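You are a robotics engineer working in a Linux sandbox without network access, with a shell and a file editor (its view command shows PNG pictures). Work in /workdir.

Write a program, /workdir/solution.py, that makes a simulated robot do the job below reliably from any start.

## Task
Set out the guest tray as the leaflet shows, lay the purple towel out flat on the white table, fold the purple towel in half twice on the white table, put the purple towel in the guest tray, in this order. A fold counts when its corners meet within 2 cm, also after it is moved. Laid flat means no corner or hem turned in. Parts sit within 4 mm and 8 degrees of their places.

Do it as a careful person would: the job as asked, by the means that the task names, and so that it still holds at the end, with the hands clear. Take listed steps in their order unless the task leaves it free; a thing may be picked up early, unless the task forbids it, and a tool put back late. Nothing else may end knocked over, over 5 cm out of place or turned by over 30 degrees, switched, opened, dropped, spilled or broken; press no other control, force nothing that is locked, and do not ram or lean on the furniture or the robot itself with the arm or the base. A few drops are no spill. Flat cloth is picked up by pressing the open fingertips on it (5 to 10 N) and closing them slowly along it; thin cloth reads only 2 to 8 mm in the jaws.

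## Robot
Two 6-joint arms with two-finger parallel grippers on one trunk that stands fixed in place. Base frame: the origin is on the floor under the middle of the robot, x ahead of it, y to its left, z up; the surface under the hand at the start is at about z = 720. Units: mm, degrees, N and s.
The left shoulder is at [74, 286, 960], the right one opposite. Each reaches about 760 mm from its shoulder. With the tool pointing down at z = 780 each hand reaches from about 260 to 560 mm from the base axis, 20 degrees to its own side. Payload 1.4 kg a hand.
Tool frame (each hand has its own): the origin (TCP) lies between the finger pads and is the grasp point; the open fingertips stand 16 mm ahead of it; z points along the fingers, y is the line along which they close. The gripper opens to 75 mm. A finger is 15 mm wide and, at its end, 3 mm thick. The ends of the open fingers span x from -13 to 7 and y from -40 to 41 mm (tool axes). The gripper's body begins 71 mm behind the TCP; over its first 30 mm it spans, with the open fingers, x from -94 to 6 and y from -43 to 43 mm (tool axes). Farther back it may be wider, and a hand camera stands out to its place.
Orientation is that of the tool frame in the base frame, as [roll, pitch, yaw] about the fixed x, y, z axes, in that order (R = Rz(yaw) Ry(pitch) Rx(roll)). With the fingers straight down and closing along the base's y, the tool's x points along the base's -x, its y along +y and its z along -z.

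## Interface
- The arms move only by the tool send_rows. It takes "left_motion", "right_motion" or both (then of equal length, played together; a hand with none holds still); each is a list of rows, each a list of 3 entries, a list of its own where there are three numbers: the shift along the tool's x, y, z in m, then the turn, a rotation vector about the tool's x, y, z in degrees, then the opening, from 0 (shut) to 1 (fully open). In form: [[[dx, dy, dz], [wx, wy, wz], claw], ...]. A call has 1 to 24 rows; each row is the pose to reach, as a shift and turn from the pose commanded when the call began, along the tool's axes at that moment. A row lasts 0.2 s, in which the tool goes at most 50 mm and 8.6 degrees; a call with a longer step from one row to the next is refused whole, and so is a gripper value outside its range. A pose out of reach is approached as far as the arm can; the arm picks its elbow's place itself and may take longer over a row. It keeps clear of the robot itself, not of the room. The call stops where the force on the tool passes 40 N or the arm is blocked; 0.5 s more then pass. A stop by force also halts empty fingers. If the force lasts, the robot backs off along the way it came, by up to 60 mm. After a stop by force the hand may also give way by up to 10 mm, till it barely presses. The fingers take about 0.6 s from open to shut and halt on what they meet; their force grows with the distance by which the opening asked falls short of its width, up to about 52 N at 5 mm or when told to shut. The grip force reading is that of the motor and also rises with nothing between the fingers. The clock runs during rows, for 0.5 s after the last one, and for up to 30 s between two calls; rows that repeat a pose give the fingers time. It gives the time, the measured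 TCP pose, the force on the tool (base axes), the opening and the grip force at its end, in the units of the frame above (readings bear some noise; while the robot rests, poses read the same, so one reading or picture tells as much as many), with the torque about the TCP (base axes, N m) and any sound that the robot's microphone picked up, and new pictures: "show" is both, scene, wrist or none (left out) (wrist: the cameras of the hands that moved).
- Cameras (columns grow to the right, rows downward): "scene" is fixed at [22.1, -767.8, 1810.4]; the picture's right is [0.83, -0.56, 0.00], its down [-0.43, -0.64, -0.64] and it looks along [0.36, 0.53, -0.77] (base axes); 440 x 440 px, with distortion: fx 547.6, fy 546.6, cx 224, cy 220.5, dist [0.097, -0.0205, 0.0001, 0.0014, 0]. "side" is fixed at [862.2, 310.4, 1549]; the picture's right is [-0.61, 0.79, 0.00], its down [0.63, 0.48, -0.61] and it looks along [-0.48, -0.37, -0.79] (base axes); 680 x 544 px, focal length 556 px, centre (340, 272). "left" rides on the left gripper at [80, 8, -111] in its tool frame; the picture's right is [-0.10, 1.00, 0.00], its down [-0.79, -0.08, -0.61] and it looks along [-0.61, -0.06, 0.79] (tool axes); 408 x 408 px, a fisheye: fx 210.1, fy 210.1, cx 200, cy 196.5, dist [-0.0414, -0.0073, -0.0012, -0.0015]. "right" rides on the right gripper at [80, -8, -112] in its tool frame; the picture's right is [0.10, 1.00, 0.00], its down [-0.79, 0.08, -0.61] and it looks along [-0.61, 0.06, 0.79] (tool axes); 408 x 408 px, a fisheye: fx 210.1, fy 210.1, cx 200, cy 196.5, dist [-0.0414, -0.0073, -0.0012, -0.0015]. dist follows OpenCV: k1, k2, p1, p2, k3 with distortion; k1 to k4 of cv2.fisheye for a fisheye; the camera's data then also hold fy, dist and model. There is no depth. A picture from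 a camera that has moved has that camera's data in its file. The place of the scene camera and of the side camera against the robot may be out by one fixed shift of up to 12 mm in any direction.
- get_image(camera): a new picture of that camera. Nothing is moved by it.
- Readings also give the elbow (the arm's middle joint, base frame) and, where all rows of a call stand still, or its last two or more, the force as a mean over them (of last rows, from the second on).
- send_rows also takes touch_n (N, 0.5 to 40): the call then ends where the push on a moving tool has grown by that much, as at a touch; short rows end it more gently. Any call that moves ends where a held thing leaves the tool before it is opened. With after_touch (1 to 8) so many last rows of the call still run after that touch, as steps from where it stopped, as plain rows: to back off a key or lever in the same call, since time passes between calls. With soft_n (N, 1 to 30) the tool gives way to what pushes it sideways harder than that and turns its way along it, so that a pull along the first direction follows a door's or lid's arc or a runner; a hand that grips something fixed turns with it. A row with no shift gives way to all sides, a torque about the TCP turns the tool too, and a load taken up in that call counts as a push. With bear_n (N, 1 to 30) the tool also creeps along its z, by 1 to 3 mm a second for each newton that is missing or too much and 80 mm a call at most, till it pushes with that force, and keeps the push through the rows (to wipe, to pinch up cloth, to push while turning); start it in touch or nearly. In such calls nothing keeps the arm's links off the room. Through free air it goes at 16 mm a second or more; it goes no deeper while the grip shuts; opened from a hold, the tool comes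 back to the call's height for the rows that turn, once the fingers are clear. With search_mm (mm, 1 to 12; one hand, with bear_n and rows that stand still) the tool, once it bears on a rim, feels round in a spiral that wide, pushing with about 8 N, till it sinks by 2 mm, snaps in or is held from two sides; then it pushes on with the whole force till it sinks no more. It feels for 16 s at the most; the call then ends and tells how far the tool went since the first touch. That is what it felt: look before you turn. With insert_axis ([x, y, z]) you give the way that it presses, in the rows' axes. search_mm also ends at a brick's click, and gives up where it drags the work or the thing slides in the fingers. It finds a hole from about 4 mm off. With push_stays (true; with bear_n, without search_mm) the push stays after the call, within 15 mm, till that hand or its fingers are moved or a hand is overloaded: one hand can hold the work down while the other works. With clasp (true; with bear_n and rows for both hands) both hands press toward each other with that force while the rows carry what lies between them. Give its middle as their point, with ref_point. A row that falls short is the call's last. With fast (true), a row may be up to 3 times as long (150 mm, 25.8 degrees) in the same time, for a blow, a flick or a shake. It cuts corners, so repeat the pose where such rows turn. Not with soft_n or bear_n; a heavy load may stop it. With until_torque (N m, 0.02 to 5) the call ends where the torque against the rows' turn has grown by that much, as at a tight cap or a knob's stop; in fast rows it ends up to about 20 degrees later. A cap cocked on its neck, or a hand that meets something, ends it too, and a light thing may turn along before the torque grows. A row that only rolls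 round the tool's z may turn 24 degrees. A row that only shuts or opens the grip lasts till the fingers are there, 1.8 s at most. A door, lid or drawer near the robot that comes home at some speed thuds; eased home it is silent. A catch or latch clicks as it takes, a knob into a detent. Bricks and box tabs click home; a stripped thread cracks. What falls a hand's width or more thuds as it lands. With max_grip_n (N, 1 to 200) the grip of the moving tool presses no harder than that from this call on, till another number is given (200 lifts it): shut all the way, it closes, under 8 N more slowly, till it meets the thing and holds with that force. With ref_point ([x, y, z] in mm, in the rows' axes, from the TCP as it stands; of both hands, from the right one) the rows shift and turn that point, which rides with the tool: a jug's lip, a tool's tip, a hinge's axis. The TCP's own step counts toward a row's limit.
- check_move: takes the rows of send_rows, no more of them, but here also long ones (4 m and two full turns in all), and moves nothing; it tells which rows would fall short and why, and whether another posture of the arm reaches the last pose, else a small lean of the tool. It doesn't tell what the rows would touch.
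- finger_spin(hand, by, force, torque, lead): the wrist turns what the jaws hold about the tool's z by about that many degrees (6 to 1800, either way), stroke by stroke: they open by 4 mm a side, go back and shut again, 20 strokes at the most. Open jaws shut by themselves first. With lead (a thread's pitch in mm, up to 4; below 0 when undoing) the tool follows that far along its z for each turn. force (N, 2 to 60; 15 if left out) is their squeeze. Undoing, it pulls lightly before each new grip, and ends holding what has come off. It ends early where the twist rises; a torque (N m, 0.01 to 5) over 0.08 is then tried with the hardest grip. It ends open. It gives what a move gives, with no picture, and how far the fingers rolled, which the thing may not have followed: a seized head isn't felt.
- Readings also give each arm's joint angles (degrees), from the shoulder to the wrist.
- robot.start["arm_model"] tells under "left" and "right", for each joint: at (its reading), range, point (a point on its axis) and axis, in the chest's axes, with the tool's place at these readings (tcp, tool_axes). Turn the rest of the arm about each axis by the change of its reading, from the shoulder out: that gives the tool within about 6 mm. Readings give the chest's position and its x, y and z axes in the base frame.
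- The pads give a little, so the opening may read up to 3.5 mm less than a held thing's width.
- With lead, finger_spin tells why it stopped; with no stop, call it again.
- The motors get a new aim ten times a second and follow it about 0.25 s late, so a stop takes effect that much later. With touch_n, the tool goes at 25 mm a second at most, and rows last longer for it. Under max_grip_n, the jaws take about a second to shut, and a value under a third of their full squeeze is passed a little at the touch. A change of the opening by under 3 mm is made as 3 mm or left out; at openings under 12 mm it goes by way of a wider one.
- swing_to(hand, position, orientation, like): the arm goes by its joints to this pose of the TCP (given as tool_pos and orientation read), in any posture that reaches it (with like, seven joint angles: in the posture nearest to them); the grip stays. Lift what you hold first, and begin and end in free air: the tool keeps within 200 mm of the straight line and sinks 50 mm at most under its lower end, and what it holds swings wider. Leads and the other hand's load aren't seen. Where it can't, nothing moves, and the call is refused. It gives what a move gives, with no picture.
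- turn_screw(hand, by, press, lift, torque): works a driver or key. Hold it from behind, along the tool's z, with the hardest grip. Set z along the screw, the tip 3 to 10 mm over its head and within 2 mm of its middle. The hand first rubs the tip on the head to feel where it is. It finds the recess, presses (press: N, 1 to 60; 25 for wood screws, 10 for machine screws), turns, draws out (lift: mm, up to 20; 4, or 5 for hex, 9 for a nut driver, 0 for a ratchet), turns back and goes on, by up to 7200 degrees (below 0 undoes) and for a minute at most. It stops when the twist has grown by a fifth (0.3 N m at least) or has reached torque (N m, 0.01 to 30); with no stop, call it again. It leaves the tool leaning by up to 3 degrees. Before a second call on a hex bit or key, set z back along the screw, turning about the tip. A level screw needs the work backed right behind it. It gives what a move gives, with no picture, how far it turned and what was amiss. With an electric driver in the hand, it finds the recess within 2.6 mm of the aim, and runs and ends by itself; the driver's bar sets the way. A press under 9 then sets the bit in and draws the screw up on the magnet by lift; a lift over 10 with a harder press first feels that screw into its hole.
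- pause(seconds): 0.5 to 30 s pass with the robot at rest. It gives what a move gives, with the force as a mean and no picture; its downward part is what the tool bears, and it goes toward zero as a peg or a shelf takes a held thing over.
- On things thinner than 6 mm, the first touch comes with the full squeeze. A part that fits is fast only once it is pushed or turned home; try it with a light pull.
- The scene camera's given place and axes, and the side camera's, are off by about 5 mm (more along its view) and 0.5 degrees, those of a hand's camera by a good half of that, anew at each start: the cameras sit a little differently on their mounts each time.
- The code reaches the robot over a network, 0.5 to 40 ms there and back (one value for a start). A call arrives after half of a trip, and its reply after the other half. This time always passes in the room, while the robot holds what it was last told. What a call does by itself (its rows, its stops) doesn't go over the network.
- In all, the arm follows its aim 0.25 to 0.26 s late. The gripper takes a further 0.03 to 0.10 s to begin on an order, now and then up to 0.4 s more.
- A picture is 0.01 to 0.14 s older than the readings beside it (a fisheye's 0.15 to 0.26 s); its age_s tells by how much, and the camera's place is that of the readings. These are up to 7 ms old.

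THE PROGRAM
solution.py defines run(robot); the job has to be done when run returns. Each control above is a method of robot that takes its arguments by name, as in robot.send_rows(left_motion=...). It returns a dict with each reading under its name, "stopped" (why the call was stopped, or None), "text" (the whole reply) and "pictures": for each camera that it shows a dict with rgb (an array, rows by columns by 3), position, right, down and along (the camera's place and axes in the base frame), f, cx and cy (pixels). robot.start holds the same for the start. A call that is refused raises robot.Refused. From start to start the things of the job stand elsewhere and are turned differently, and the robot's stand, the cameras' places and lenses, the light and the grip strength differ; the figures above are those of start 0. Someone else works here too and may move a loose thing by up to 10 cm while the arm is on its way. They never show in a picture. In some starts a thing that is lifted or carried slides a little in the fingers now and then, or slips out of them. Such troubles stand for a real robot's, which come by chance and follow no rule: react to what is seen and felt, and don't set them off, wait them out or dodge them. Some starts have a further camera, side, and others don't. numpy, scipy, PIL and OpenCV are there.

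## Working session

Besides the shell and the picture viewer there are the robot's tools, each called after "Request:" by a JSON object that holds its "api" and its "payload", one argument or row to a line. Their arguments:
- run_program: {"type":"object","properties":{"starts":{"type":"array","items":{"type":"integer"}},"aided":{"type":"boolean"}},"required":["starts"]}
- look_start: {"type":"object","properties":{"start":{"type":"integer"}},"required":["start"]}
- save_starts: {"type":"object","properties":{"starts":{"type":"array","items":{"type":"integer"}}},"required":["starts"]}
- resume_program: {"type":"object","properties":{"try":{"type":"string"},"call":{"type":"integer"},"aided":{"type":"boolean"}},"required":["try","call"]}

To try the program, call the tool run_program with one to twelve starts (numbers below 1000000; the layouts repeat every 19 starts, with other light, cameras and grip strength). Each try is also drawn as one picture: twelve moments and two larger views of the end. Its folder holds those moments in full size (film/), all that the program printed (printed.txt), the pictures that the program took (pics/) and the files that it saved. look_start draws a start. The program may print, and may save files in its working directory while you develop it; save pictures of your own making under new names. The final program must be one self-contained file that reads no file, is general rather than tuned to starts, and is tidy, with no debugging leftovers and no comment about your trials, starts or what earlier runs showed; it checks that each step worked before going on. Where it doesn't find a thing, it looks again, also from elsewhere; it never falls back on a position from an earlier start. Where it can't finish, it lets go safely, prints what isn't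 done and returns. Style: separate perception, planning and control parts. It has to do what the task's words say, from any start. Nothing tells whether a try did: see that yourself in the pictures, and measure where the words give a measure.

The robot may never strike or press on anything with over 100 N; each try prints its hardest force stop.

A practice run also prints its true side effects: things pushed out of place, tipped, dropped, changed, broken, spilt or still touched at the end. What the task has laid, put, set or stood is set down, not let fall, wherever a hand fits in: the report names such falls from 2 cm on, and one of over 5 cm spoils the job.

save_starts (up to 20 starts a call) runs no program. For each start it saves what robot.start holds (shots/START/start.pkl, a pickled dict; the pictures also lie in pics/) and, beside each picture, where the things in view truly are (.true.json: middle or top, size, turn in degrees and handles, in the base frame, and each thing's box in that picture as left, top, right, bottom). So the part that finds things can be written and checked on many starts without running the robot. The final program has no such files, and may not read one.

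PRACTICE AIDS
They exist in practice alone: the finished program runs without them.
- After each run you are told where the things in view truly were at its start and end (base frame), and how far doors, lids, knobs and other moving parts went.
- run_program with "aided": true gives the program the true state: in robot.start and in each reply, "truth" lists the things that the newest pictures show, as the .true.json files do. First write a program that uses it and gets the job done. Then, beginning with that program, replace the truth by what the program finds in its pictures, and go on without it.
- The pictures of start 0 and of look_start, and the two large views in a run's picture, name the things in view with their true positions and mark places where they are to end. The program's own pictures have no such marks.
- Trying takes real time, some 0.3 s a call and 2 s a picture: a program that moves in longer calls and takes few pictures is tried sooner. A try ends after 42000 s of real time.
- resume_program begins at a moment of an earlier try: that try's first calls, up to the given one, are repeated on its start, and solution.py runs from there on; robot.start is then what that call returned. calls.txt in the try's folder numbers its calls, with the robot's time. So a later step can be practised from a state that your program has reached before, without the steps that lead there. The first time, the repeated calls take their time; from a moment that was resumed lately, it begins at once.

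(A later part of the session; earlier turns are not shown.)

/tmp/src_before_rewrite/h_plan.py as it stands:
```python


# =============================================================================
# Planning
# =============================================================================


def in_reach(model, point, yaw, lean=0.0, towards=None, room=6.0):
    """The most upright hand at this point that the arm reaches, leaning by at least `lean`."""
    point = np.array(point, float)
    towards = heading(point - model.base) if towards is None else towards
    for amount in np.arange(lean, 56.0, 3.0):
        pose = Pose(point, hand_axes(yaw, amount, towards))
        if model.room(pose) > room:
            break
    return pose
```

```bash
cd /workdir; cat src/a_geometry.py src/b_shapes.py src/b_shapes_parts.py src/c_camera.py
```

```text
import math
from dataclasses import dataclass, replace

import cv2
import numpy as np
from scipy import ndimage, optimize
from scipy.spatial.transform import Rotation

# =============================================================================
# Geometry
# =============================================================================

UP = np.array([0.0, 0.0, 1.0])
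FINGERS_DOWN = np.diag([-1.0, 1.0, -1.0])


def vec(*values):
    return np.array(values, float)


def norm(v):
    return float(np.linalg.norm(v))


def unit(v):
    return np.asarray(v, float) / max(norm(v), 1e-9)


def at_height(xy, z):
    return vec(xy[0], xy[1], z)


def heading(v):
    return math.degrees(math.atan2(v[1], v[0]))


def direction(degrees):
    return vec(math.cos(math.radians(degrees)), math.sin(math.radians(degrees)))


def wrap(degrees, period=360.0):
    return (degrees + period / 2) % period - period / 2


def turn(rotation_vector):
    """Rotation matrix of a rotation vector in degrees."""
    return cv2.Rodrigues(np.radians(np.asarray(rotation_vector, float)))[0]


def turn_vector(matrix):
    return Rotation.from_matrix(matrix).as_rotvec(degrees=True)


def hand_axes(yaw=0.0, lean=0.0, towards=None):
    """Fingers down, turned by yaw, their tips then swung by lean to the heading `towards`."""
    way = direction(yaw if towards is None else towards)
    return turn(vec(way[1], -way[0], 0.0) * lean) @ turn([0, 0, yaw]) @ FINGERS_DOWN


class Pose:
    """A rigid frame: place p in mm and axes R as columns."""

    def __init__(self, p=(0.0, 0.0, 0.0), R=None):
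        self.p = np.array(p, float)
        self.R = np.eye(3) if R is None else np.array(R, float)

    def __matmul__(self, other):
        return Pose(self.p + self.R @ other.p, self.R @ other.R)

    def inverse(self):
        return Pose(-self.R.T @ self.p, self.R.T)

    def outward(self, points):
        return np.asarray(points, float) @ self.R.T + self.p

    def inward(self, points):
        return (np.asarray(points, float) - self.p) @ self.R

    def shifted(self, shift):
        return Pose(self.p + shift, self.R)

    def nudged(self, step):
        """Shifted by step[:3] and turned about its own origin by step[3:], in outer axes."""
        return Pose(self.p + step[:3], turn(step[3:]) @ self.R)

    def step_to(self, other):
        return np.r_[other.p - self.p, turn_vector(other.R @ self.R.T)]

    def blend(self, other, share):
        return self.nudged(self.step_to(other) * share)

    @property
    def yaw(self):
        return heading(self.R[:, 0])


# =============================================================================
# Known shapes (mm). The world frame is the base frame, levelled on the tray.
# =============================================================================

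TABLE = 720.0
BOARD = 728.0
TRAY_FLOOR = 734.0
TRAY_TOP = 754.0

# In the tray's frame: its middle is the origin, and the towel bay is on the +y side.
TRAY_HALF = vec(134.0, 153.0)
TRAY_WALL = 6.0
DIVIDER_Y = -36.1
BOTTLE_RINGS = [vec(x, -61.5) for x in (96.0, 32.0, -32.0, -96.0)]
JAR_RING = vec(63.8, -114.1)
DISH_FRAME = vec(-64.0, -113.0)
BAY = vec(0.0, 57.0)
BOARD_MIDDLE = vec(-10.3, -77.3)
BOARD_HALF = vec(165.0, 240.0)

# In the tool frame, with y counted from a finger's pad.
FULL_OPENING = 75.0
FINGERTIP = 16.0
FINGER_Z = vec(14.0, 6.0, -4.0, -16.0, -28.0, -40.0, -60.0)
FINGER_BACK_X = vec(-7.1, -14.5, -21.6, -29.1, -36.2, -45.0, -80.0)
FINGER_OUTER_Y = vec(-0.3, 2.3, 4.0, 6.1, 11.1, 16.1, 24.5)
FINGER_FRONT_X = 9.5
FINGER_END = vec(5.85, 1.5, FINGERTIP)

TOWEL_LENGTH = 410.0
TOWEL_WIDTH = 270.0
STRIPE_PITCH = TOWEL_LENGTH / 6
STRIPE_WIDTH = 8.0
LAYER = 4.5
@dataclass(frozen=True)
class Solid:
    """A box with rounded upright edges, or a cylinder, in a frame in the middle of its foot."""

    half: tuple
    rounding: float
    height: float

    @property
    def round(self):
        return self.rounding == self.half[0]

    def contour(self, z, inset=0.0, step=10.0):
        """Points all round at this height, so far inside the outer face."""
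        angles = np.radians(np.arange(step / 2, 360.0, step))
        ways = np.c_[np.cos(angles), np.sin(angles)]
        flat = ways * max(self.rounding - inset, 0) + np.sign(ways) * (np.array(self.half) - max(self.rounding, inset))
        return np.c_[flat, np.full(len(flat), z)]

    def distance(self, points):
        """How far these points are outside of it."""
        flat = np.abs(points[..., :2]) - (np.array(self.half) - self.rounding)
        aside = np.linalg.norm(np.maximum(flat, 0), axis=-1) + np.minimum(flat.max(axis=-1), 0) - self.rounding
        beyond = np.abs(points[..., 2] - self.height / 2) - self.height / 2
        return np.hypot(np.maximum(aside, 0), np.maximum(beyond, 0)) + np.minimum(np.maximum(aside, beyond), 0)


@dataclass(frozen=True)
class Shape(Solid):
    """A kind of part: its convex pieces as (paint, (height, inset) of their contours), and how it is held."""

    pieces: tuple
    grip: tuple
    grip_width: float
    openings: tuple


BOTTLE = Shape((15.5, 15.5), 15.5, 85.0,
               (("colour", ((0, 0.5), (2, 0), (18.5, 0))), ("white", ((18.5, 0), (49, 0))),
                ("colour", ((49, 0), (59, 0), (66, 1.3), (70, 5))), ("white", ((70, 5), (85, 5)))),
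               (0.0, 0.0, 46.0), 31.0, (60.0, 46.0))
DISH = Shape((39.7, 27.5), 9.0, 16.0, (("white", ((0, 2), (2, 1), (16, 0))),), (37.5, 0.0, 22.0), 4.0, (26.0, 16.0))
SOAP = Shape((31.2, 18.6), 6.7, 23.0, (("colour", ((0, 4.5), (1.3, 1.3), (4.5, 0), (18.5, 0), (21.7, 1.3), (23, 4.5))),),
             (0.0, 0.0, 30.5), 62.0, (75.0, 69.0))
JAR = Shape((24.2, 24.2), 24.2, 56.5, (("pads", ((3, 5.2), (43, 5.2))), ("glass", ((0, 0), (56.5, 0)))),
            (0.0, 0.0, 43.0), 48.0, (72.0, 62.0))
LID = Shape((24.5, 24.5), 24.5, 18.0, (("colour", ((6, 0), (17, 0), (18, 1))),), (0.0, 0.0, 21.0), 49.0, (72.0, 62.0))


@dataclass(eq=False)
class Part:
    """A part with its seat in the tray's frame, and its pose where it was last seen.

    `depth` is how far it sinks below the rim of its seat, `hue_range` how far its colour may be from `hue`,
    and its least saturation. `base` is the part that it is set on, if any.
    """

    name: str
    shape: Shape
    seat: np.ndarray
    depth: float
    hue: float = None
    hue_range: tuple = None
    base: "Part" = None
    pose: Pose = None


def leaflet_parts():
    """The parts in the order in which the leaflet has them set out."""
    rings = [at_height(ring, TRAY_FLOOR) for ring in BOTTLE_RINGS]
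    dish = Part("soap dish", DISH, at_height(DISH_FRAME, TRAY_FLOOR), 5.0)
    jar = Part("jar", JAR, at_height(JAR_RING, TRAY_FLOOR), 12.0)
    return [Part("shampoo bottle", BOTTLE, rings[0], 14.0, 106, (20, 0.28)),
            Part("conditioner bottle", BOTTLE, rings[1], 14.0, 218, (24, 0.28)),
            Part("body wash bottle", BOTTLE, rings[2], 14.0, 20, (8, 0.42)),
            Part("lotion bottle", BOTTLE, rings[3], 14.0, 343, (22, 0.2)),
            dish, Part("soap", SOAP, dish.seat + UP * 5, 11.0, 52, (8, 0.35), dish),
            jar, Part("lid", LID, jar.seat + UP * 49.5, 6.5, 35, (8, 0.22), jar)]




# =============================================================================
# Perception: pictures and edges
# =============================================================================

WHITE = 170.0


def sample(image, pixels):
    """Bilinear values of an image at an array of (column, row) pairs."""
    flat = pixels.reshape(-1, 2).astype(np.float32)
    padded = np.zeros((-(-len(flat) // 512) * 512 or 512, 2), np.float32)
    padded[:len(flat)] = flat
    values = cv2.remap(image, padded.reshape(-1, 512, 2), None, cv2.INTER_LINEAR, borderMode=cv2.BORDER_REPLICATE)
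    return values.reshape((-1,) + image.shape[2:])[:len(flat)].reshape(pixels.shape[:-1] + image.shape[2:])


def camera_pose(picture):
    left, _, right = np.linalg.svd(np.array([picture["right"], picture["down"], picture["along"]], float).T)
    return Pose(picture["position"], left @ right)


class View:
    """A picture of a hand's fisheye camera, white-balanced on the table, with where it was taken from."""

    def __init__(self, picture, camera, mount, opening, whites):
        self.focal = vec(picture["f"], picture.get("fy", picture["f"]))
        self.centre = vec(picture["cx"], picture["cy"])
        self.bend = np.array(picture["dist"], float)
        self.camera, self.mount, self.opening = camera, mount, opening
        raw = np.asarray(picture["rgb"], np.float32)
        self.hidden = self._behind_gripper(raw.shape[:2])
        self.rgb = raw * (WHITE / self._table_colour(raw, whites))
        self.grey = self.rgb.mean(axis=2)
        hsv = cv2.cvtColor(cv2.GaussianBlur(self.rgb, (0, 0), 0.8), cv2.COLOR_RGB2HSV)
        self.hue, self.saturation, self.value = cv2.split(hsv)

    @property
    def hand(self):
        return self.camera @ self.mount.inverse()

    def _distorted(self, angle):
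        square = np.minimum(angle * angle, 2.0)
        return 1 + square * np.polyval(self.bend[::-1], square)

    def project(self, points, camera=None):
        local = (camera or self.camera).inward(points)
        off_axis = np.hypot(local[..., 0], local[..., 1]) + 1e-9
        angle = np.arctan2(off_axis, local[..., 2])
        return local[..., :2] * (angle * self._distorted(angle) / off_axis)[..., None] * self.focal + self.centre

    def sight(self, pixels):
        """World directions in which these pixels look."""
        flat = (np.asarray(pixels, float) - self.centre) / self.focal
        radius = np.linalg.norm(flat, axis=-1) + 1e-9
        angle = radius
        for _ in range(8):
            angle = radius / self._distorted(angle)
        local = np.concatenate([flat * (np.sin(angle) / radius)[..., None], np.cos(angle)[..., None]], axis=-1)
        return local @ self.camera.R.T

    def on_plane(self, pixels, z):
        way = self.sight(pixels)
        return self.camera.p + way * ((z - self.camera.p[2]) / np.minimum(way[..., 2], -1e-3))[..., None]

    def shows(self, pixels):
        return sample(self.hidden, pixels) < 0.1

    def coloured(self, hue, width, saturation, value=30.0):
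        near = np.abs(wrap(self.hue - hue)) < width
        return (near & (self.saturation > saturation) & (self.value > value)).astype(np.float32)

    def pale(self, value=95.0):
        return ((self.saturation < 0.2) & (self.value > value)).astype(np.float32)

    def unknown(self):
        """Pixels that show the robot itself, or nothing."""
        dark = ((self.value < 70) & (self.saturation < 0.22)).astype(np.uint8)
        return np.maximum(self.hidden, cv2.morphologyEx(dark, cv2.MORPH_OPEN, np.ones((5, 5))))

    def _behind_gripper(self, shape):
        rows, columns = np.indices(shape)
        mask = (np.hypot(columns - self.centre[0], rows - self.centre[1]) > 0.99 * self.focal[0]).astype(np.uint8)
        mask[int(self.project(vec(5.0, 0.0, -52.0), self.mount)[1]):] = 1
        for side in (1, -1):
            inner, outer, end = finger_outline(self.opening, side, FINGER_Z)
            corners = self.project(np.vstack([end, outer, inner[::-1]]), self.mount)
            cv2.fillPoly(mask, [np.round(corners).astype(np.int32)], 1)
        return cv2.dilate(mask, np.ones((5, 5)), borderValue=1).astype(np.float32)

    def _table_colour(self, raw, whites):
        """As bright as in this picture, and of the hue that it has had in most; `whites` gathers them."""
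        rows, columns = np.indices(raw.shape[:2])[:, ::4, ::4]
        colours = raw[::4, ::4]
        top, low = colours.max(axis=2), colours.min(axis=2)
        downward = self.sight(np.stack([columns, rows], axis=-1))[..., 2] < -0.5
        table = downward & (self.hidden[::4, ::4] == 0) & (top > 95) & (top - low < 0.25 * top)
        if table.sum() > 50:
            whites.append(np.median(colours[table], axis=0))
        if not whites:
            return np.full(3, WHITE, np.float32)
        return (np.median([white / white.mean() for white in whites], axis=0) * whites[-1].mean()).astype(np.float32)


class Fit:
    """Fitted parameters, their information matrix, and how many of the edge points in sight agree."""

    def __init__(self, values, information, agreeing, in_sight):
        self.values, self.information = values, information
        self.agreeing, self.in_sight = int(agreeing), int(in_sight)
        self.share = agreeing / max(in_sight, 1)


def outward_normals(pixels, ahead):
    along = ahead - pixels
    along /= np.linalg.norm(along, axis=1)[:, None] + 1e-9
    return np.c_[along[:, 1], -along[:, 0]]


def fit_edges(edges_at, spread, reaches, start=None):
    """Moves a model till its outline lies on edges in the picture.

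    edges_at(values) gives (trace, normals, in_sight, rate): trace(values) are the outline's pixels, and
    rate(spots) tells how much each spot along each normal looks like that edge. The values are expected
    within `spread` of zero; `reaches` are the search lengths in pixels, round by round.
    """
    values = np.zeros(len(spread)) if start is None else np.array(start, float)
    prior = np.diag(1.0 / np.asarray(spread, float) ** 2)
    for reach in reaches:
        trace, normals, in_sight, rate = edges_at(values)
        pixels = trace(values)
        offsets = np.linspace(-reach, reach, 2 * min(int(4 * reach), 20) + 1)
        rating = rate(pixels[:, None] + normals[:, None] * offsets[None, :, None])
        if reach > 3:
            rating = rating * np.exp(-0.35 * (offsets / reach) ** 2)
        best = rating.argmax(axis=1)
        found = in_sight & (rating.max(axis=1) > 0) & (best > 0) & (best < len(offsets) - 1)
        slopes = np.stack([np.sum((trace(values + 0.1 * axis) - pixels) * normals, axis=1) / 0.1
                           for axis in np.eye(len(values))], axis=1)[found]
        misses = offsets[best][found]
        step = np.zeros(len(values))
        for scale in (reach, reach / 2, reach / 4, reach / 4):
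            weights = 1 / (1 + ((misses - slopes @ step) / scale) ** 2) ** 2
            information = slopes.T @ (slopes * weights[:, None])
            step = np.linalg.solve(information + prior, slopes.T @ (weights * misses) - prior @ values)
        values = values + step
    return Fit(values, information, np.sum(np.abs(misses - slopes @ step) < 0.8), in_sight.sum())


def finger_outline(opening, side, heights):
    """Inner edge, outer edge and end of one finger as its own camera sees it, in the tool frame."""
    pad, same = opening / 2, np.ones(len(heights))
    inner = np.c_[np.interp(-heights, -FINGER_Z, FINGER_BACK_X), same * side * (pad + 0.6), heights]
    outer = np.c_[same * FINGER_FRONT_X, side * (pad + np.interp(-heights, -FINGER_Z, FINGER_OUTER_Y)), heights]
    return inner, outer, (FINGER_END + vec(0, pad, 0)) * vec(1, side, 1)


def measure_mount(view, given):
    """Where the camera sits on its hand, from the outline of the open fingers; None if that isn't clear."""
    heights = np.arange(11.0, -40.0, -2.0)
    points, ahead = [], []
    for side in (1, -1):
        inner, outer, end = finger_outline(view.opening, side, heights)
        inner_ahead = finger_outline(view.opening, side, heights + 0.5 * side)[0]
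        outer_ahead = finger_outline(view.opening, side, heights - 0.5 * side)[1]
        points += [inner, outer, [end] * 4]
        ahead += [inner_ahead, outer_ahead, [end + vec(0, 0.5, 0)] * 4]
    points, ahead = np.vstack(points), np.vstack(ahead)

    def edges_at(values):
        normals = outward_normals(view.project(points, given.nudged(values)), view.project(ahead, given.nudged(values)))

        def rate(spots):
            step = sample(view.grey, spots + normals[:, None]) - sample(view.grey, spots - normals[:, None])
            finger = sample(view.value, spots - 2.5 * normals[:, None]) < 85
            return (step - 8) * finger

        return lambda v: view.project(points, given.nudged(v)), normals, np.ones(len(points), bool), rate

    fit = fit_edges(edges_at, vec(4, 4, 4, 0.3, 0.3, 0.3), (12, 8, 5, 3, 2, 2))
    return fit.values if fit.share > 0.6 else None
```

```bash
cd /workdir; cat src/d_tray.py src/e_parts.py
```

```text
# =============================================================================
# Perception: the tray
# =============================================================================


def on_floor(xy, yaw=0.0, z=0.0):
    return Pose(at_height(xy, z), turn([0, 0, yaw]))


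def bamboo(view):
    return view.coloured(33, 15, 0.36, 45)


def tray_ridges():
    """Points on the tops of the tray's walls and rings, with the way across and the half width there."""
    ridges = []
    x, y = TRAY_HALF - TRAY_WALL / 2
    for first, last in (((-x, -y), (-x, y)), ((x, -y), (x, y)), ((-x, -y), (x, -y)), ((-x, y), (x, y)),
                        ((-x, DIVIDER_Y), (x, DIVIDER_Y))):
        along = unit(np.subtract(last, first))
        for length in np.arange(8.0, norm(np.subtract(last, first)) - 6, 6.0):
            ridges.append([*(first + along * length), TRAY_TOP, along[1], -along[0], 0, TRAY_WALL / 2])
    for middle, radius, top in [(ring, 17.9, 748.0) for ring in BOTTLE_RINGS] + [(JAR_RING, 26.7, 746.2)]:
        for angle in range(0, 360, 12):
            ridges.append([*(middle + direction(angle) * radius), top, *direction(angle), 0, 1.5])
    ridges = np.array(ridges)
    return ridges[:, :3], ridges[:, 3:6], ridges[:, 6]


RIDGES = tray_ridges()


def fit_tray(view, tray, spread, reaches):
    """The shift and turn of the camera that lays the tray's ridges on those in the picture."""
    points, across, half_widths = tray.outward(RIDGES[0]), RIDGES[1] @ tray.R.T, RIDGES[2]
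    warmth = view.rgb[..., 0] - 0.7 * view.rgb[..., 2]
    wood = bamboo(view)

    def edges_at(values):
        camera = view.camera.nudged(values)
        pixels = view.project(points, camera)
        normals = outward_normals(pixels, view.project(points + np.cross(across, UP), camera))
        along = np.c_[-normals[:, 1], normals[:, 0]]
        scale = np.abs(np.sum((view.project(points + across, camera) - pixels) * normals, axis=1))
        half = np.maximum(half_widths * scale, 0.9)

        def rate(spots):
            def level(offset):
                return sum(sample(warmth, spots + (normals * offset[:, None] + along * k)[:, None]) for k in (-1, 0, 1)) / 3

            flanks = [np.maximum(level(side * (half - 0.8)) - level(side * (half + 0.9)) + 3, 0) for side in (1, -1)]
            ridge = 2 * np.sqrt(flanks[0] * flanks[1]) - 11
            return np.minimum(ridge, 55) * (sample(wood, spots) > 0.3) * view.shows(spots)

        return lambda v: view.project(points, view.camera.nudged(v)), normals, view.shows(pixels), rate

    return fit_edges(edges_at, spread, reaches)


def search_tray(view, yaws=(0.0,)):
    """Rough pose of the tray: the best match of its shape in a map of what is bamboo; None if there is none."""
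    cell = 6.0
    xs, ys = np.arange(0.0, 900.0, cell), np.arange(-750.0, 450.0, cell)
    grid = np.stack(np.meshgrid(xs, ys, [TRAY_TOP - 8], indexing="ij"), axis=-1)[:, :, 0]
    pixels = view.project(grid)
    evidence = (2 * sample(bamboo(view), pixels) - 1) * (1 - sample(view.unknown(), pixels))
    around = np.stack(np.meshgrid(*[np.arange(-40, 41) * cell] * 2, [0.0], indexing="ij"), axis=-1)[:, :, 0]
    best, pose = 0.3, None
    for yaw in yaws:
        outside = (np.abs(on_floor((0, 0), yaw).inward(around)[..., :2]) - TRAY_HALF).max(axis=-1)
        shape = np.where(outside < 0, 1.0, np.where(outside < 30, -1.0, 0.0)).astype(np.float32)
        match = cv2.filter2D(evidence, -1, shape / np.abs(shape).sum(), borderType=cv2.BORDER_CONSTANT)
        i, j = np.unravel_index(match.argmax(), match.shape)
        if match[i, j] > best:
            best, pose = match[i, j], on_floor((xs[i], ys[j]), yaw)
    return pose


def match_tray_area(view, tray):
    """The camera's pose that lays the tray's area on the bamboo in the picture, good to a few pixels."""
    flat = np.stack(np.meshgrid(np.arange(-175.0, 180, 10), np.arange(-195.0, 200, 10)), axis=-1).reshape(-1, 2)
    inside = np.all(np.abs(flat) < TRAY_HALF + 2, axis=1)
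    points = tray.outward(np.c_[flat, np.full(len(flat), TRAY_TOP - 4)])
    known = 1 - view.unknown()
    values = np.zeros(6)
    for blur in (8.0, 4.0, 2.0):
        wood = cv2.GaussianBlur(bamboo(view) * known, (0, 0), blur) / (cv2.GaussianBlur(known, (0, 0), blur) + 1e-3)
        seen = sample(known, view.project(points, view.camera.nudged(values))) > 0.9

        def misses(v):
            return np.r_[sample(wood, view.project(points[seen], view.camera.nudged(v))) - inside[seen],
                         v / vec(25, 25, 10, 5, 5, 5)]

        for _ in range(5):
            slopes = np.stack([(misses(values + e) - misses(values - e)) / (2 * e.sum())
                               for e in np.diag([2, 2, 2, 0.5, 0.5, 0.5])], axis=1)
            values = values - np.linalg.solve(slopes.T @ slopes, slopes.T @ misses(values))
    return view.camera.nudged(values)


# =============================================================================
# Perception: the parts
# =============================================================================

STANDING = vec(12.0, 12.0, 0.05, 0.05, 0.05, 12.0)
RESTING = vec(8.0, 8.0, 4.0, 8.0, 8.0, 12.0)
IN_FINGERS = vec(4.0, 0.4, 3.0, 0.5, 3.0, 0.5)


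def standing_solids(tray, parts):
    """(pose, solid) of the tray's walls and of those parts whose place is known."""
    x, y = TRAY_HALF - TRAY_WALL / 2
    walls = [((0, at), (TRAY_HALF[0], TRAY_WALL / 2)) for at in (-y, DIVIDER_Y, y)]
    walls += [((at, 0), (TRAY_WALL / 2, TRAY_HALF[1])) for at in (-x, x)]
    return ([(tray @ on_floor(middle, z=BOARD), Solid(half, 0.0, TRAY_TOP - BOARD)) for middle, half in walls]
            + [(part.pose, part.shape) for part in parts if part.pose is not None])


def tilt_of(pose):
    return math.degrees(math.acos(np.clip(pose.R[2, 2], -1, 1)))


def silhouette(shape, eye, spacing):
    """Points on the outlines of a shape's pieces as they are seen from `eye`, their directions, and their paints."""
    along = unit(UP * shape.height / 2 - eye)
    right = unit(np.cross(along, [0.3, 0.9, 0.1]))
    axes = np.array([right, np.cross(along, right), along]).T

    def flat(points):
        local = (points - eye) @ axes
        return local[:, :2] / np.maximum(local[:, 2:], 5.0)

    outline, in_front = [], []
    for paint, contours in sorted(shape.pieces, key=lambda piece: abs(np.mean(piece[1], axis=0)[0] - eye[2])):
        corners = np.vstack([shape.contour(z, inset) for z, inset in contours])
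        corners = corners[cv2.convexHull(flat(corners).astype(np.float32), returnPoints=False)[:, 0]]
        sides = np.roll(corners, -1, axis=0) - corners
        hull = flat(corners)
        hull_sides = np.roll(hull, -1, axis=0) - hull
        lengths = np.linalg.norm(hull_sides, axis=1) + 1e-12
        marks = np.arange(0.0, lengths.sum(), spacing)
        index = np.searchsorted(np.cumsum(lengths), marks, side="right")
        points = corners[index] + sides[index] * (1 - (np.cumsum(lengths)[index] - marks) / lengths[index])[:, None]
        shown = np.ones(len(points), bool)
        for normals, offsets in in_front if paint != "glass" else ():
            shown &= (flat(points) @ normals.T - offsets).max(axis=1) > spacing / 2
        normals = np.c_[hull_sides[:, 1], -hull_sides[:, 0]] / lengths[:, None]
        if paint != "glass":
            in_front.append((normals, np.sum(normals * hull, axis=1)))
        outline += [(point, unit(side), paint) for point, side in zip(points[shown], sides[index][shown])]
    return [np.array(column) for column in zip(*outline)]


@dataclass
class Sighting:
    """A part's pose in a picture, with the number of outline points that bear it out and of those in sight."""

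    pose: Pose
    agreeing: int
    in_sight: int
    usual_share: float

    @property
    def merit(self):
        return self.agreeing - self.usual_share * self.in_sight

    @property
    def sure(self):
        return self.agreeing > 22 and self.merit > 0


class PartSight:
    """Finds parts in one picture, by laying their outlines on the edges of their paints."""

    def __init__(self, view, scene, parts):
        self.view, self.scene, self.parts = view, scene, parts
        self.whiteness = view.rgb.min(axis=2)
        self.pale = ((view.saturation < np.interp(view.value, (70, 130), (0.09, 0.17))) & (view.value > 62)).astype(np.float32)

    def paint(self, paint, part):
        """How much of a paint each pixel has, which pixels are of it, and which may be next to it."""
        if paint == "colour":
            mask = self.view.coloured(part.hue, *part.hue_range)
            return self.view.rgb @ np.cos(np.radians(part.hue - vec(0, 120, 240))).astype(np.float32), mask, 1 - mask
        if paint == "white":
            return self.whiteness, self.pale, 1 - self.pale
        milkiness = 0.4 * cv2.GaussianBlur(self.whiteness, (0, 0), 0.8) - 250 * self.view.saturation
        return milkiness, self.pale if paint == "pads" else (self.view.saturation > 0.07).astype(np.float32), self.pale * 0 + 1

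    def blocked(self, points, part):
        """Which of these points lie behind another part or a wall of the tray."""
        ways = self.view.camera.p - points
        rays = points[:, None] + ways[:, None] / np.linalg.norm(ways, axis=1)[:, None, None] * np.arange(3.0, 130, 7)[:, None]
        solids = standing_solids(self.scene.tray, [other for other in self.parts if other is not part])
        return np.any([solid.distance(pose.inward(rays)).min(axis=1) < 1.0 for pose, solid in solids], axis=0)

    def fit(self, part, pose, spread, reaches, frame=None):
        """The pose near the given one that the picture shows; `spread` is how far it may be off, in that frame."""
        view, shape = self.view, part.shape
        frame = frame or Pose(pose.outward(UP * shape.height / 2))
        local = frame.inverse() @ pose
        paints = {paint: self.paint(paint, part) for paint, _ in shape.pieces}

        def moved(values):
            return frame @ Pose().nudged(values) @ local

        def edges_at(values):
            now = moved(values)
            points, ways, painted = silhouette(shape, now.inward(view.camera.p), 2.0 / view.focal[0])
            pixels = view.project(now.outward(points))
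            normals = outward_normals(pixels, view.project(now.outward(points + 0.3 * ways)))
            in_sight = view.shows(pixels) & view.shows(pixels + 2 * normals) & ~self.blocked(now.outward(points), part)

            def rate(spots):
                rating = np.zeros(spots.shape[:2])
                for paint, (amount, mask, beside) in paints.items():
                    own = painted == paint
                    at, out = spots[own], normals[own, None]
                    inside, outside = sample(amount, at - 2.2 * out), sample(amount, at + 2.2 * out)
                    apart = (sample(beside, at + 2.2 * out) > 0.5) | (outside < 0.72 * inside)
                    step = sample(amount, at - 0.9 * out) - sample(amount, at + 0.9 * out)
                    rating[own] = (step - 5) * (sample(mask, at - 2.2 * out) > 0.5) * apart
                return rating

            return lambda v: view.project(moved(v).outward(points)), normals, in_sight, rate

        fit = fit_edges(edges_at, spread, reaches)
        return Sighting(moved(fit.values), fit.agreeing, fit.in_sight, 0.27 if shape is JAR else 0.38 if shape is BOTTLE else 0.5)

    def candidates(self, part, z, count):
        """Places at this height where the picture shows a spot of the part's paint and size."""
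        view, cell = self.view, 3.0
        flat = np.stack(np.meshgrid(np.arange(-240.0, 215, cell), np.arange(-350.0, 260, cell), indexing="ij"), axis=-1)
        grid = self.scene.board.outward(np.dstack([flat, np.full(flat.shape[:2], z)]))
        pixels = view.project(grid)
        evidence = sample(self.pale if part.hue is None else self.paint("colour", part)[1], pixels) * view.shows(pixels)
        if part.hue is None:
            evidence *= np.all(np.abs(self.scene.board.inward(view.on_plane(pixels, BOARD))[..., :2]) < BOARD_HALF - 4, axis=-1)
        elif part.shape is LID:
            evidence *= np.any(np.abs(self.scene.tray.inward(view.on_plane(pixels, TRAY_TOP - 8))[..., :2]) > TRAY_HALF + 8, axis=-1)
        blur = min(part.shape.half) / cell * 0.55
        spots = cv2.GaussianBlur(evidence, (0, 0), blur) - 0.5 * cv2.GaussianBlur(evidence, (0, 0), 2.5 * blur)
        peaks = np.argwhere((spots == ndimage.maximum_filter(spots, 9)) & (spots > 0.12))
        return [grid[i, j] for i, j in sorted(peaks, key=lambda peak: -spots[tuple(peak)])[:count]]

    def floor_at(self, place):
        in_tray = np.all(np.abs(self.scene.tray.inward(place)[:2]) < TRAY_HALF)
        return TRAY_FLOOR if in_tray else BOARD if np.all(np.abs(self.scene.board.inward(place)[:2]) < BOARD_HALF) else TABLE

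    def standing(self, part):
        """Sightings of a part that stands upright anywhere, the best first."""
        shape = part.shape
        yaws = (0.0,) if shape.round else np.arange(0.0, 180.0, 22.5)
        sightings = [self.fit(part, on_floor(place, yaw, self.floor_at(place)), STANDING, (10, 7, 5, 3, 2))
                     for place in self.candidates(part, BOARD + 0.7 * shape.height, 4) for yaw in yaws]
        return sorted(sightings, key=lambda sighting: -sighting.merit)

    def toppled(self, part):
        """Sightings of a part that lies or leans anywhere, the best first."""
        shape = part.shape
        tilts = (0.0, 15.0) if shape.height < 50 else (30.0, 60.0, 88.0)
        sightings = []
        for place in self.candidates(part, TRAY_TOP, 2):
            for axes in [turn([0, 0, yaw]) @ turn([0, tilt, 0]) for tilt in tilts for yaw in range(0, 360, 30)]:
                middle = place + unit(self.view.camera.p - place) * 25 * max(axes[2, 2] - 0.3, 0) * (shape.height > 50)
                sightings.append(self.fit(part, Pose(middle - axes[:, 2] * 0.65 * shape.height, axes), 2 * RESTING, (12, 8, 5)))
        sightings = sorted(sightings, key=lambda sighting: -sighting.merit)[:8]
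        sightings = [self.fit(part, sighting.pose, 2 * RESTING, (7, 5, 3, 2, 2)) for sighting in sightings]
        return sorted(sightings, key=lambda sighting: -sighting.merit)

    def refresh(self, part):
        """The part where it was, or near there."""
        on_level = tilt_of(part.pose) < 1 and abs(part.pose.p[2] - self.floor_at(part.pose.p)) < 1
        return self.fit(part, part.pose, STANDING if on_level else RESTING, (8, 5, 3, 2, 2))

    def in_fingers(self, part, held):
        """The part as the fingers have it, given how they had it before; it may have slid."""
        hand = self.view.hand
        slides = [vec(0, 0, 0), UP * -7, UP * -14, UP * -22]
        sightings = [self.fit(part, (hand @ held).shifted(slide), IN_FINGERS, (7, 5, 3, 2, 2), hand) for slide in slides]
        return max(sightings, key=lambda sighting: sighting.merit * (1.1 if sighting is sightings[0] else 1))
```

```bash
cd /workdir; cat src/g_kinematics.py src/h_plan.py src/i0_part_plan.py
```

```text
# =============================================================================
# The arm's model: kinematics, and how far the true hand is from the read one
# =============================================================================


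def read_pose(readings, side):
    axes = Rotation.from_euler("xyz", readings[side + "_orientation"], degrees=True).as_matrix()
    return Pose(readings[side + "_tool_pos"], axes)


class ArmModel:
    """An arm's chain with its errors: joint offsets, sag under its weight, and shifts at the base and the hand."""

    SPREAD = np.r_[[5.0], [3.0] * 5, [0.7] * 3, [15.0] * 3, [4.0] * 3, [1.0] * 3]
    USUAL = np.r_[np.zeros(6), 1.0, -1.3, 1.3, np.zeros(9)]
    UNEXPLAINED = np.diag(vec(0.6, 0.6, 0.6, 0.12, 0.12, 0.12) ** 2)
    FRICTION_LAG = vec(0.16, 0.43, 0.33, 0.16, 0.2, 0.27)
    # The readings are unreliable near a straight elbow and near the stop of the wrist's pitch.
    KEEP_OFF = np.array([[0, 0], [0, 0], [39, 0], [0, -6], [0, 0], [0, 0]])
    STIFFNESS = vec(80.0, 70.0, 80.0, 22.0, 16.0, 16.0)

    def __init__(self, start, side):
        model = start["arm_model"][side]
        self.moving = [i for i, axis in enumerate(model["axis"]) if norm(axis) > 0.5]
        self.zero = np.array(model["at"])[self.moving]
        self.limits = np.array(model["range"])[self.moving] + self.KEEP_OFF
        self.points = np.array(model["point"])[self.moving]
        self.axes = np.array([unit(model["axis"][i]) for i in self.moving])
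        self.chest = Pose(start["chest position"], np.array(start["chest axes"]).T)
        self.tool = Pose(model["tcp"], Rotation.from_matrix(np.array(model["tool_axes"]).T).as_matrix())
        self.errors = self.USUAL.copy()
        self.sightings = []

    @property
    def base(self):
        return self.chest.outward(self.points[0])

    def chain(self, joints):
        """The read pose of the hand, and a point on each joint's axis with that axis."""
        frame, points, axes = self.chest, [], []
        for point, axis, angle in zip(self.points, self.axes, joints - self.zero):
            points.append(frame.outward(point))
            axes.append(frame.R @ axis)
            rotation = turn(axis * angle)
            frame = frame @ Pose(point - rotation @ point, rotation)
        return frame @ self.tool, np.array(points), np.array(axes)

    def true_chain(self, joints, errors=None):
        errors = self.errors if errors is None else errors
        hand, points, axes = self.chain(joints)
        levers = np.array([points[4], points[4], hand.p]) - points[1:4]
        weight = (axes[1:4, 1] * levers[:, 0] - axes[1:4, 0] * levers[:, 1]) / 300.0
        hand, points, axes = self.chain(joints + errors[:6] + np.r_[0, weight * errors[6:9], 0, 0])
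        return hand.shifted(errors[9:12]) @ Pose(errors[12:15], turn(errors[15:])), points + errors[9:12], axes

    def lead(self, joints, slack, press):
        """Degrees by which the aim must be ahead of each joint, against its friction and to press down."""
        hand, points, axes = self.chain(joints)
        torques = -press * np.cross(axes, hand.outward(UP * FINGERTIP) - points)[:, 2] / 1000
        return self.FRICTION_LAG * slack + np.degrees(torques / self.STIFFNESS)

    def solve(self, target, joints, chain=None):
        """Joint angles near the given ones that put the hand at the target; None if there are none."""
        for _ in range(25):
            hand, points, axes = (chain or self.true_chain)(joints)
            miss = hand.step_to(target)
            if norm(miss) < 0.03:
                return joints
            slopes = np.vstack([np.radians(np.cross(axes, hand.p - points)).T, axes.T])
            step = np.linalg.solve(slopes.T @ slopes + 1e-3 * np.eye(6), slopes.T @ miss)
            joints = joints + step * min(1.0, 25.0 / np.abs(step).max())
        return None

    def room(self, target):
        """Degrees that the tightest joint has left with the hand at the target; negative if out of reach."""
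        outward = heading(target.p - self.base)
        sense = self.axes[0, 2]
        rest = self.zero[0] + sense * wrap(outward - heading(self.tool.p - self.points[0]))
        roll = self.zero[5] + np.sign(self.axes[5, 2]) * wrap(
            heading(target.R[:, 1]) - heading(self.tool.R[:, 1]) - sense * (rest - self.zero[0]))
        joints = self.solve(target, vec(rest, 35.0, 90.0, 45.0, 90.0, roll))
        if joints is None:
            return -1.0
        return self.to_stops(joints).min()

    def to_stops(self, joints):
        """Degrees that each joint has left, whether it is where it reads or where it seems to be."""
        both = np.array([joints, joints + self.errors[:6]])
        return np.minimum(both - self.limits[:, 0], self.limits[:, 1] - both).min(axis=0)

    def joints_of(self, readings, side):
        """Joint angles that agree with the finer reading of the tool's pose."""
        rough = np.array(readings[side + "_joint angles"], float)[self.moving]
        fine = self.solve(read_pose(readings, side), rough, self.chain)
        return rough if fine is None else fine

    def learn(self, joints, mount, camera, information):
        """Takes in a camera pose that a picture has shown."""
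        covariance = 0.5 * np.linalg.inv(information + 1e-5 * np.eye(6)) + self.UNEXPLAINED
        weight = np.linalg.cholesky(np.linalg.inv(covariance)).T
        self._refit(lambda errors: weight @ (self.true_chain(joints, errors)[0] @ mount).step_to(camera))

    def learn_height(self, joints, point, z):
        """Takes in the height at which a point of the hand has touched."""
        self._refit(lambda errors: (z - self.true_chain(joints, errors)[0].outward([point])[:, 2]) / 0.7)

    def _refit(self, miss):
        steps = 0.05 * np.eye(len(self.errors))
        for _ in range(3):
            here = miss(self.errors)
            slopes = np.stack([(here - miss(self.errors + step)) / 0.05 for step in steps], axis=1)
            newest = (slopes, here + slopes @ self.errors)
            rows = np.vstack([s[0] for s in self.sightings + [newest]] + [np.diag(1 / self.SPREAD)])
            sides = np.concatenate([s[1] for s in self.sightings + [newest]] + [self.USUAL / self.SPREAD])
            self.errors = np.linalg.lstsq(rows, sides, rcond=None)[0]
        self.sightings.append(newest)


# =============================================================================
# Planning: hand poses
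# =============================================================================


def least_lean(model, pose_at, most=50.0):
    """The pose_at(lean) with the least lean that the arm reaches with room to spare, or else the roomiest."""
    rooms = []
    for lean in np.arange(0.0, most + 1, 5.0):
        rooms.append(model.room(pose_at(lean)))
        if rooms[-1] > 5:
            low, high = max(lean - 5, 0), lean
            while high - low > 1:
                middle = (low + high) / 2
                low, high = (low, middle) if model.room(pose_at(middle)) > 5 else (middle, high)
            return pose_at(high)
    return pose_at(5.0 * np.argmax(rooms))


def lean_of(pose):
    return math.degrees(math.acos(min(-pose.R[2, 2], 1.0)))


def leaning_out(model, point, axes, lean):
    """These axes with the fingers swung away from the arm's shoulder."""
    outward = direction(heading(point - model.base))
    return turn(vec(outward[1], -outward[0], 0) * lean) @ axes


def in_reach(model, point, yaw, lean=0.0):
    """The hand at this point, leaning outward as far as the arm needs."""
    point = np.array(point, float)
    return least_lean(model, lambda more: Pose(point, leaning_out(model, point, hand_axes(yaw, lean), more)))


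def on_tips(point, axes):
    return Pose(point - axes[:, 2] * FINGERTIP + UP * 6 * abs(axes[2, 0]), axes)


def tips_at(model, point, yaw, lean=0.0):
    """The hand with its fingertips at this point, leaning outward as far as the arm needs."""
    return least_lean(model, lambda more: on_tips(point, leaning_out(model, point, hand_axes(yaw, lean), more)))


def tips_level_at(model, point, yaw, lean=0.0):
    """The hand with both fingertips at this point's height: it leans only about the line of closing."""
    sense = 1 if abs(wrap(heading(point - model.base) - yaw)) < 90 else -1
    return least_lean(model, lambda more: on_tips(point, hand_axes(yaw, lean + sense * more)), 40.0)


# =============================================================================
# Planning: the parts
# =============================================================================


def hand_points(opening):
    """Points over the fingers, the gripper's body and its camera, in the tool frame."""
    points = []
    for z in np.arange(FINGERTIP, -66.0, -6.0):
        back = min(np.interp(-z, -FINGER_Z, FINGER_BACK_X), -12.0)
        thick = max(np.interp(-z, -FINGER_Z, FINGER_OUTER_Y), 3.0)
        points += [(x, side * (opening / 2 + y), z) for x in np.linspace(back, FINGER_FRONT_X - 2, 3 + int(-back / 14))
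                   for y in (0, thick) for side in (1, -1)]
    points += [(x, y, -71) for x in np.linspace(-94, 10, 8) for y in np.linspace(-50, 50, 7)]
    points += [(x, y, -94) for x in np.linspace(30, 105, 6) for y in np.linspace(-30, 30, 5)]
    points += [(x, y, -160) for x in (-94, -40, 20, 105) for y in (-50, 0, 50)]
    return np.array(points, float)


def part_points(shape):
    return np.vstack([shape.contour(z, step=30.0) for z in np.linspace(0, shape.height, 4)])


def clear_of_trunk(hand):
    """How far the gripper keeps in front of the robot's trunk."""
    points = hand.outward([(x, y, z) for x in (-94, 105) for y in (-42, 42) for z in (-90, -200)])
    return np.maximum(points[:, 0] - 178, np.abs(points[:, 1]) - 470).min()


def swing_of(model, hand):
    """The hand's yaw, counted through the middle of the range of its wrist."""
    outward = heading(hand.p - model.base)
    return outward + wrap(heading(hand.R[:, 1]) - 90 - outward)


def way_between(model, start, goal):
    """Poses from start to goal that turn the hand the way that its wrist can, and keep it clear of the trunk."""
    swing = swing_of(model, goal) - swing_of(model, start)
    unswung = Pose(goal.p, turn(UP * -swing) @ goal.R)
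    count = 1 + int(max(abs(swing) / 20, norm(start.step_to(unswung)[3:]) / 20, norm(goal.p - start.p) / 60))
    poses = [start.blend(unswung, k / count).nudged(np.r_[0, 0, 0, UP * swing * k / count]) for k in range(1, count)]
    return [pose.shifted(vec(max(-clear_of_trunk(pose), 0), 0, 0)) for pose in poses] + [goal]


class Surroundings:
    """What the right hand and its load have to keep clear of."""

    def __init__(self, scene, parts):
        self.board = scene.board
        self.things = standing_solids(scene.tray, parts)
        self.solids = self.things + [
            (scene.board.shifted(UP * (BOARD - 100)), Solid(BOARD_HALF + 100, 0.0, 100.0)),
            (scene.tray.shifted(UP * BOARD), Solid(TRAY_HALF, 0.0, TRAY_FLOOR - BOARD))]
        self.solids += [(scene.tray @ on_floor(ring, z=TRAY_FLOOR), Solid((radius, radius), radius, 14.0))
                        for ring, radius in [(ring, 19.4) for ring in BOTTLE_RINGS] + [(JAR_RING, 28.2)]]

    def distance(self, points):
        return min(solid.distance(pose.inward(points)).min() for pose, solid in self.solids)

    def gap(self, points):
        """The least distance of these points from the things, and from the leaflet that leans behind the board."""
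        x, _, z = self.board.inward(points).T
        return min((BOARD_HALF[0] + 15 + 0.5 * (z - TABLE) - x).min(), self.distance(points))

    def way_over(self, model, points, start, goal, margin):
        """Poses that take these points on the hand up, across at the least height that clears all, and down."""
        way = [at_level(pose, 0.0) for pose in [start] + way_between(model, start, goal)]
        swept = np.vstack([a.blend(b, share).outward(points) for a, b in zip(way, way[1:]) for share in np.linspace(0, 1, 6)])
        z = min(start.p[2], goal.p[2])
        while z < 930 and self.distance(swept + UP * z) < margin:
            z += 5
        across = [at_level(pose, z) for pose in way]
        return [at_level(start, max(z, start.p[2]))] + across[1:-1] + [at_level(goal, max(z, goal.p[2])), goal]

    def free_spots(self):
        """Upright poses on the board, the roomiest first."""
        spots = [self.board @ on_floor((x, y), z=BOARD) for x in range(-90, 130, 20) for y in range(-200, -110, 20)]
        return sorted(spots, key=lambda spot: -min(solid.distance(pose.inward(spot.p + UP * 12)) for pose, solid in self.things))


@dataclass
class Grasp:
    """How the hand takes a part, in the part's frame, with which opening, and where the part is to be set."""

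    grip: Pose
    opening: float
    target: Pose


def handling_cost(model, hand, gap):
    """What speaks against a pose of the hand that leaves this gap; None if it is ruled out."""
    if gap < 1.5 or clear_of_trunk(hand) < 0 or lean_of(hand) > 62:
        return None
    room = min(model.room(hand), model.room(hand.shifted(UP * 80)))
    if room < 3:
        return None
    askew = abs(swing_of(model, hand) - heading(hand.p - model.base))
    return 60 / (gap + 0.5) + 25 / room + askew / 60 + lean_of(hand) / 8


def best_spin(part, target, held, model, others):
    """(cost, pose) of the best way to turn a part that is held like this when it is set on the target."""
    points = hand_points(release_opening(part))
    choices = [(math.inf, None)]
    for spin in np.arange(0.0, 360.0, 15.0 if part.shape.round else 180.0):
        pose = target @ on_floor((0, 0), spin)
        hand = pose @ held.inverse()
        cost = handling_cost(model, hand, min(others.gap(hand.outward(points)), 14.0))
        if cost is not None:
            choices.append((cost, pose))
    return min(choices, key=lambda choice: choice[0])


def release_opening(part):
    return min(part.shape.grip_width + 13.0, FULL_OPENING)


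def grips(part, crosswise):
    """(grip, width) of the ways to take a part; with `crosswise` also those that won't do at its seat."""
    shape = part.shape
    leans = (0, 8, -8, 16, -16, 24, 32) if tilt_of(part.pose) < 12 else (0, 15, -15, 30, -30, 45, -45, 60, -60)
    for lean in leans:
        for back in (0, 5) if tilt_of(part.pose) > 60 else (0,):
            for yaw in np.arange(0.0, 360.0, 15.0) if shape.round else (90.0, -90.0):
                for end in (0.0, 180.0) if shape is DISH else (0.0,):
                    yield on_floor((0, 0), end) @ Pose(shape.grip, hand_axes(yaw, lean)) @ Pose(UP * -back), shape.grip_width
        if crosswise and shape is SOAP:
            yield from [(Pose(shape.grip, hand_axes(yaw, lean)), 2 * shape.half[1]) for yaw in (0.0, 180.0)]


def plan_grasp(part, target, model, others, crosswise=False):
    """The grasp that leaves most room, both where the part is and at the target; None if there is none."""
    shape, least, best, at_target = part.shape, math.inf, None, {}
    for grip, width in grips(part, crosswise):
        hand = part.pose @ grip
        if abs(hand.R[2, 1]) > 0.2 or (lean_of(hand) + lean_of(grip)) / 8 + 8 > least:
            continue
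        openings = [opening + width - shape.grip_width for opening in shape.openings]
        gaps = [min(others.gap(hand.outward(hand_points(opening))), (opening - width) / 2) for opening in openings]
        cost = handling_cost(model, hand, max(gaps))
        if cost is None or cost > least:
            continue
        kind = tuple(np.round(np.r_[grip.R[2], grip.p[2]], 2)) if shape.round else len(at_target)
        if kind not in at_target:
            at_target[kind] = best_spin(part, target, grip.inverse(), model, others)[0]
        if cost + at_target[kind] < least:
            least, best = cost + at_target[kind], Grasp(grip, openings[int(np.argmax(gaps))], target)
    return best
```

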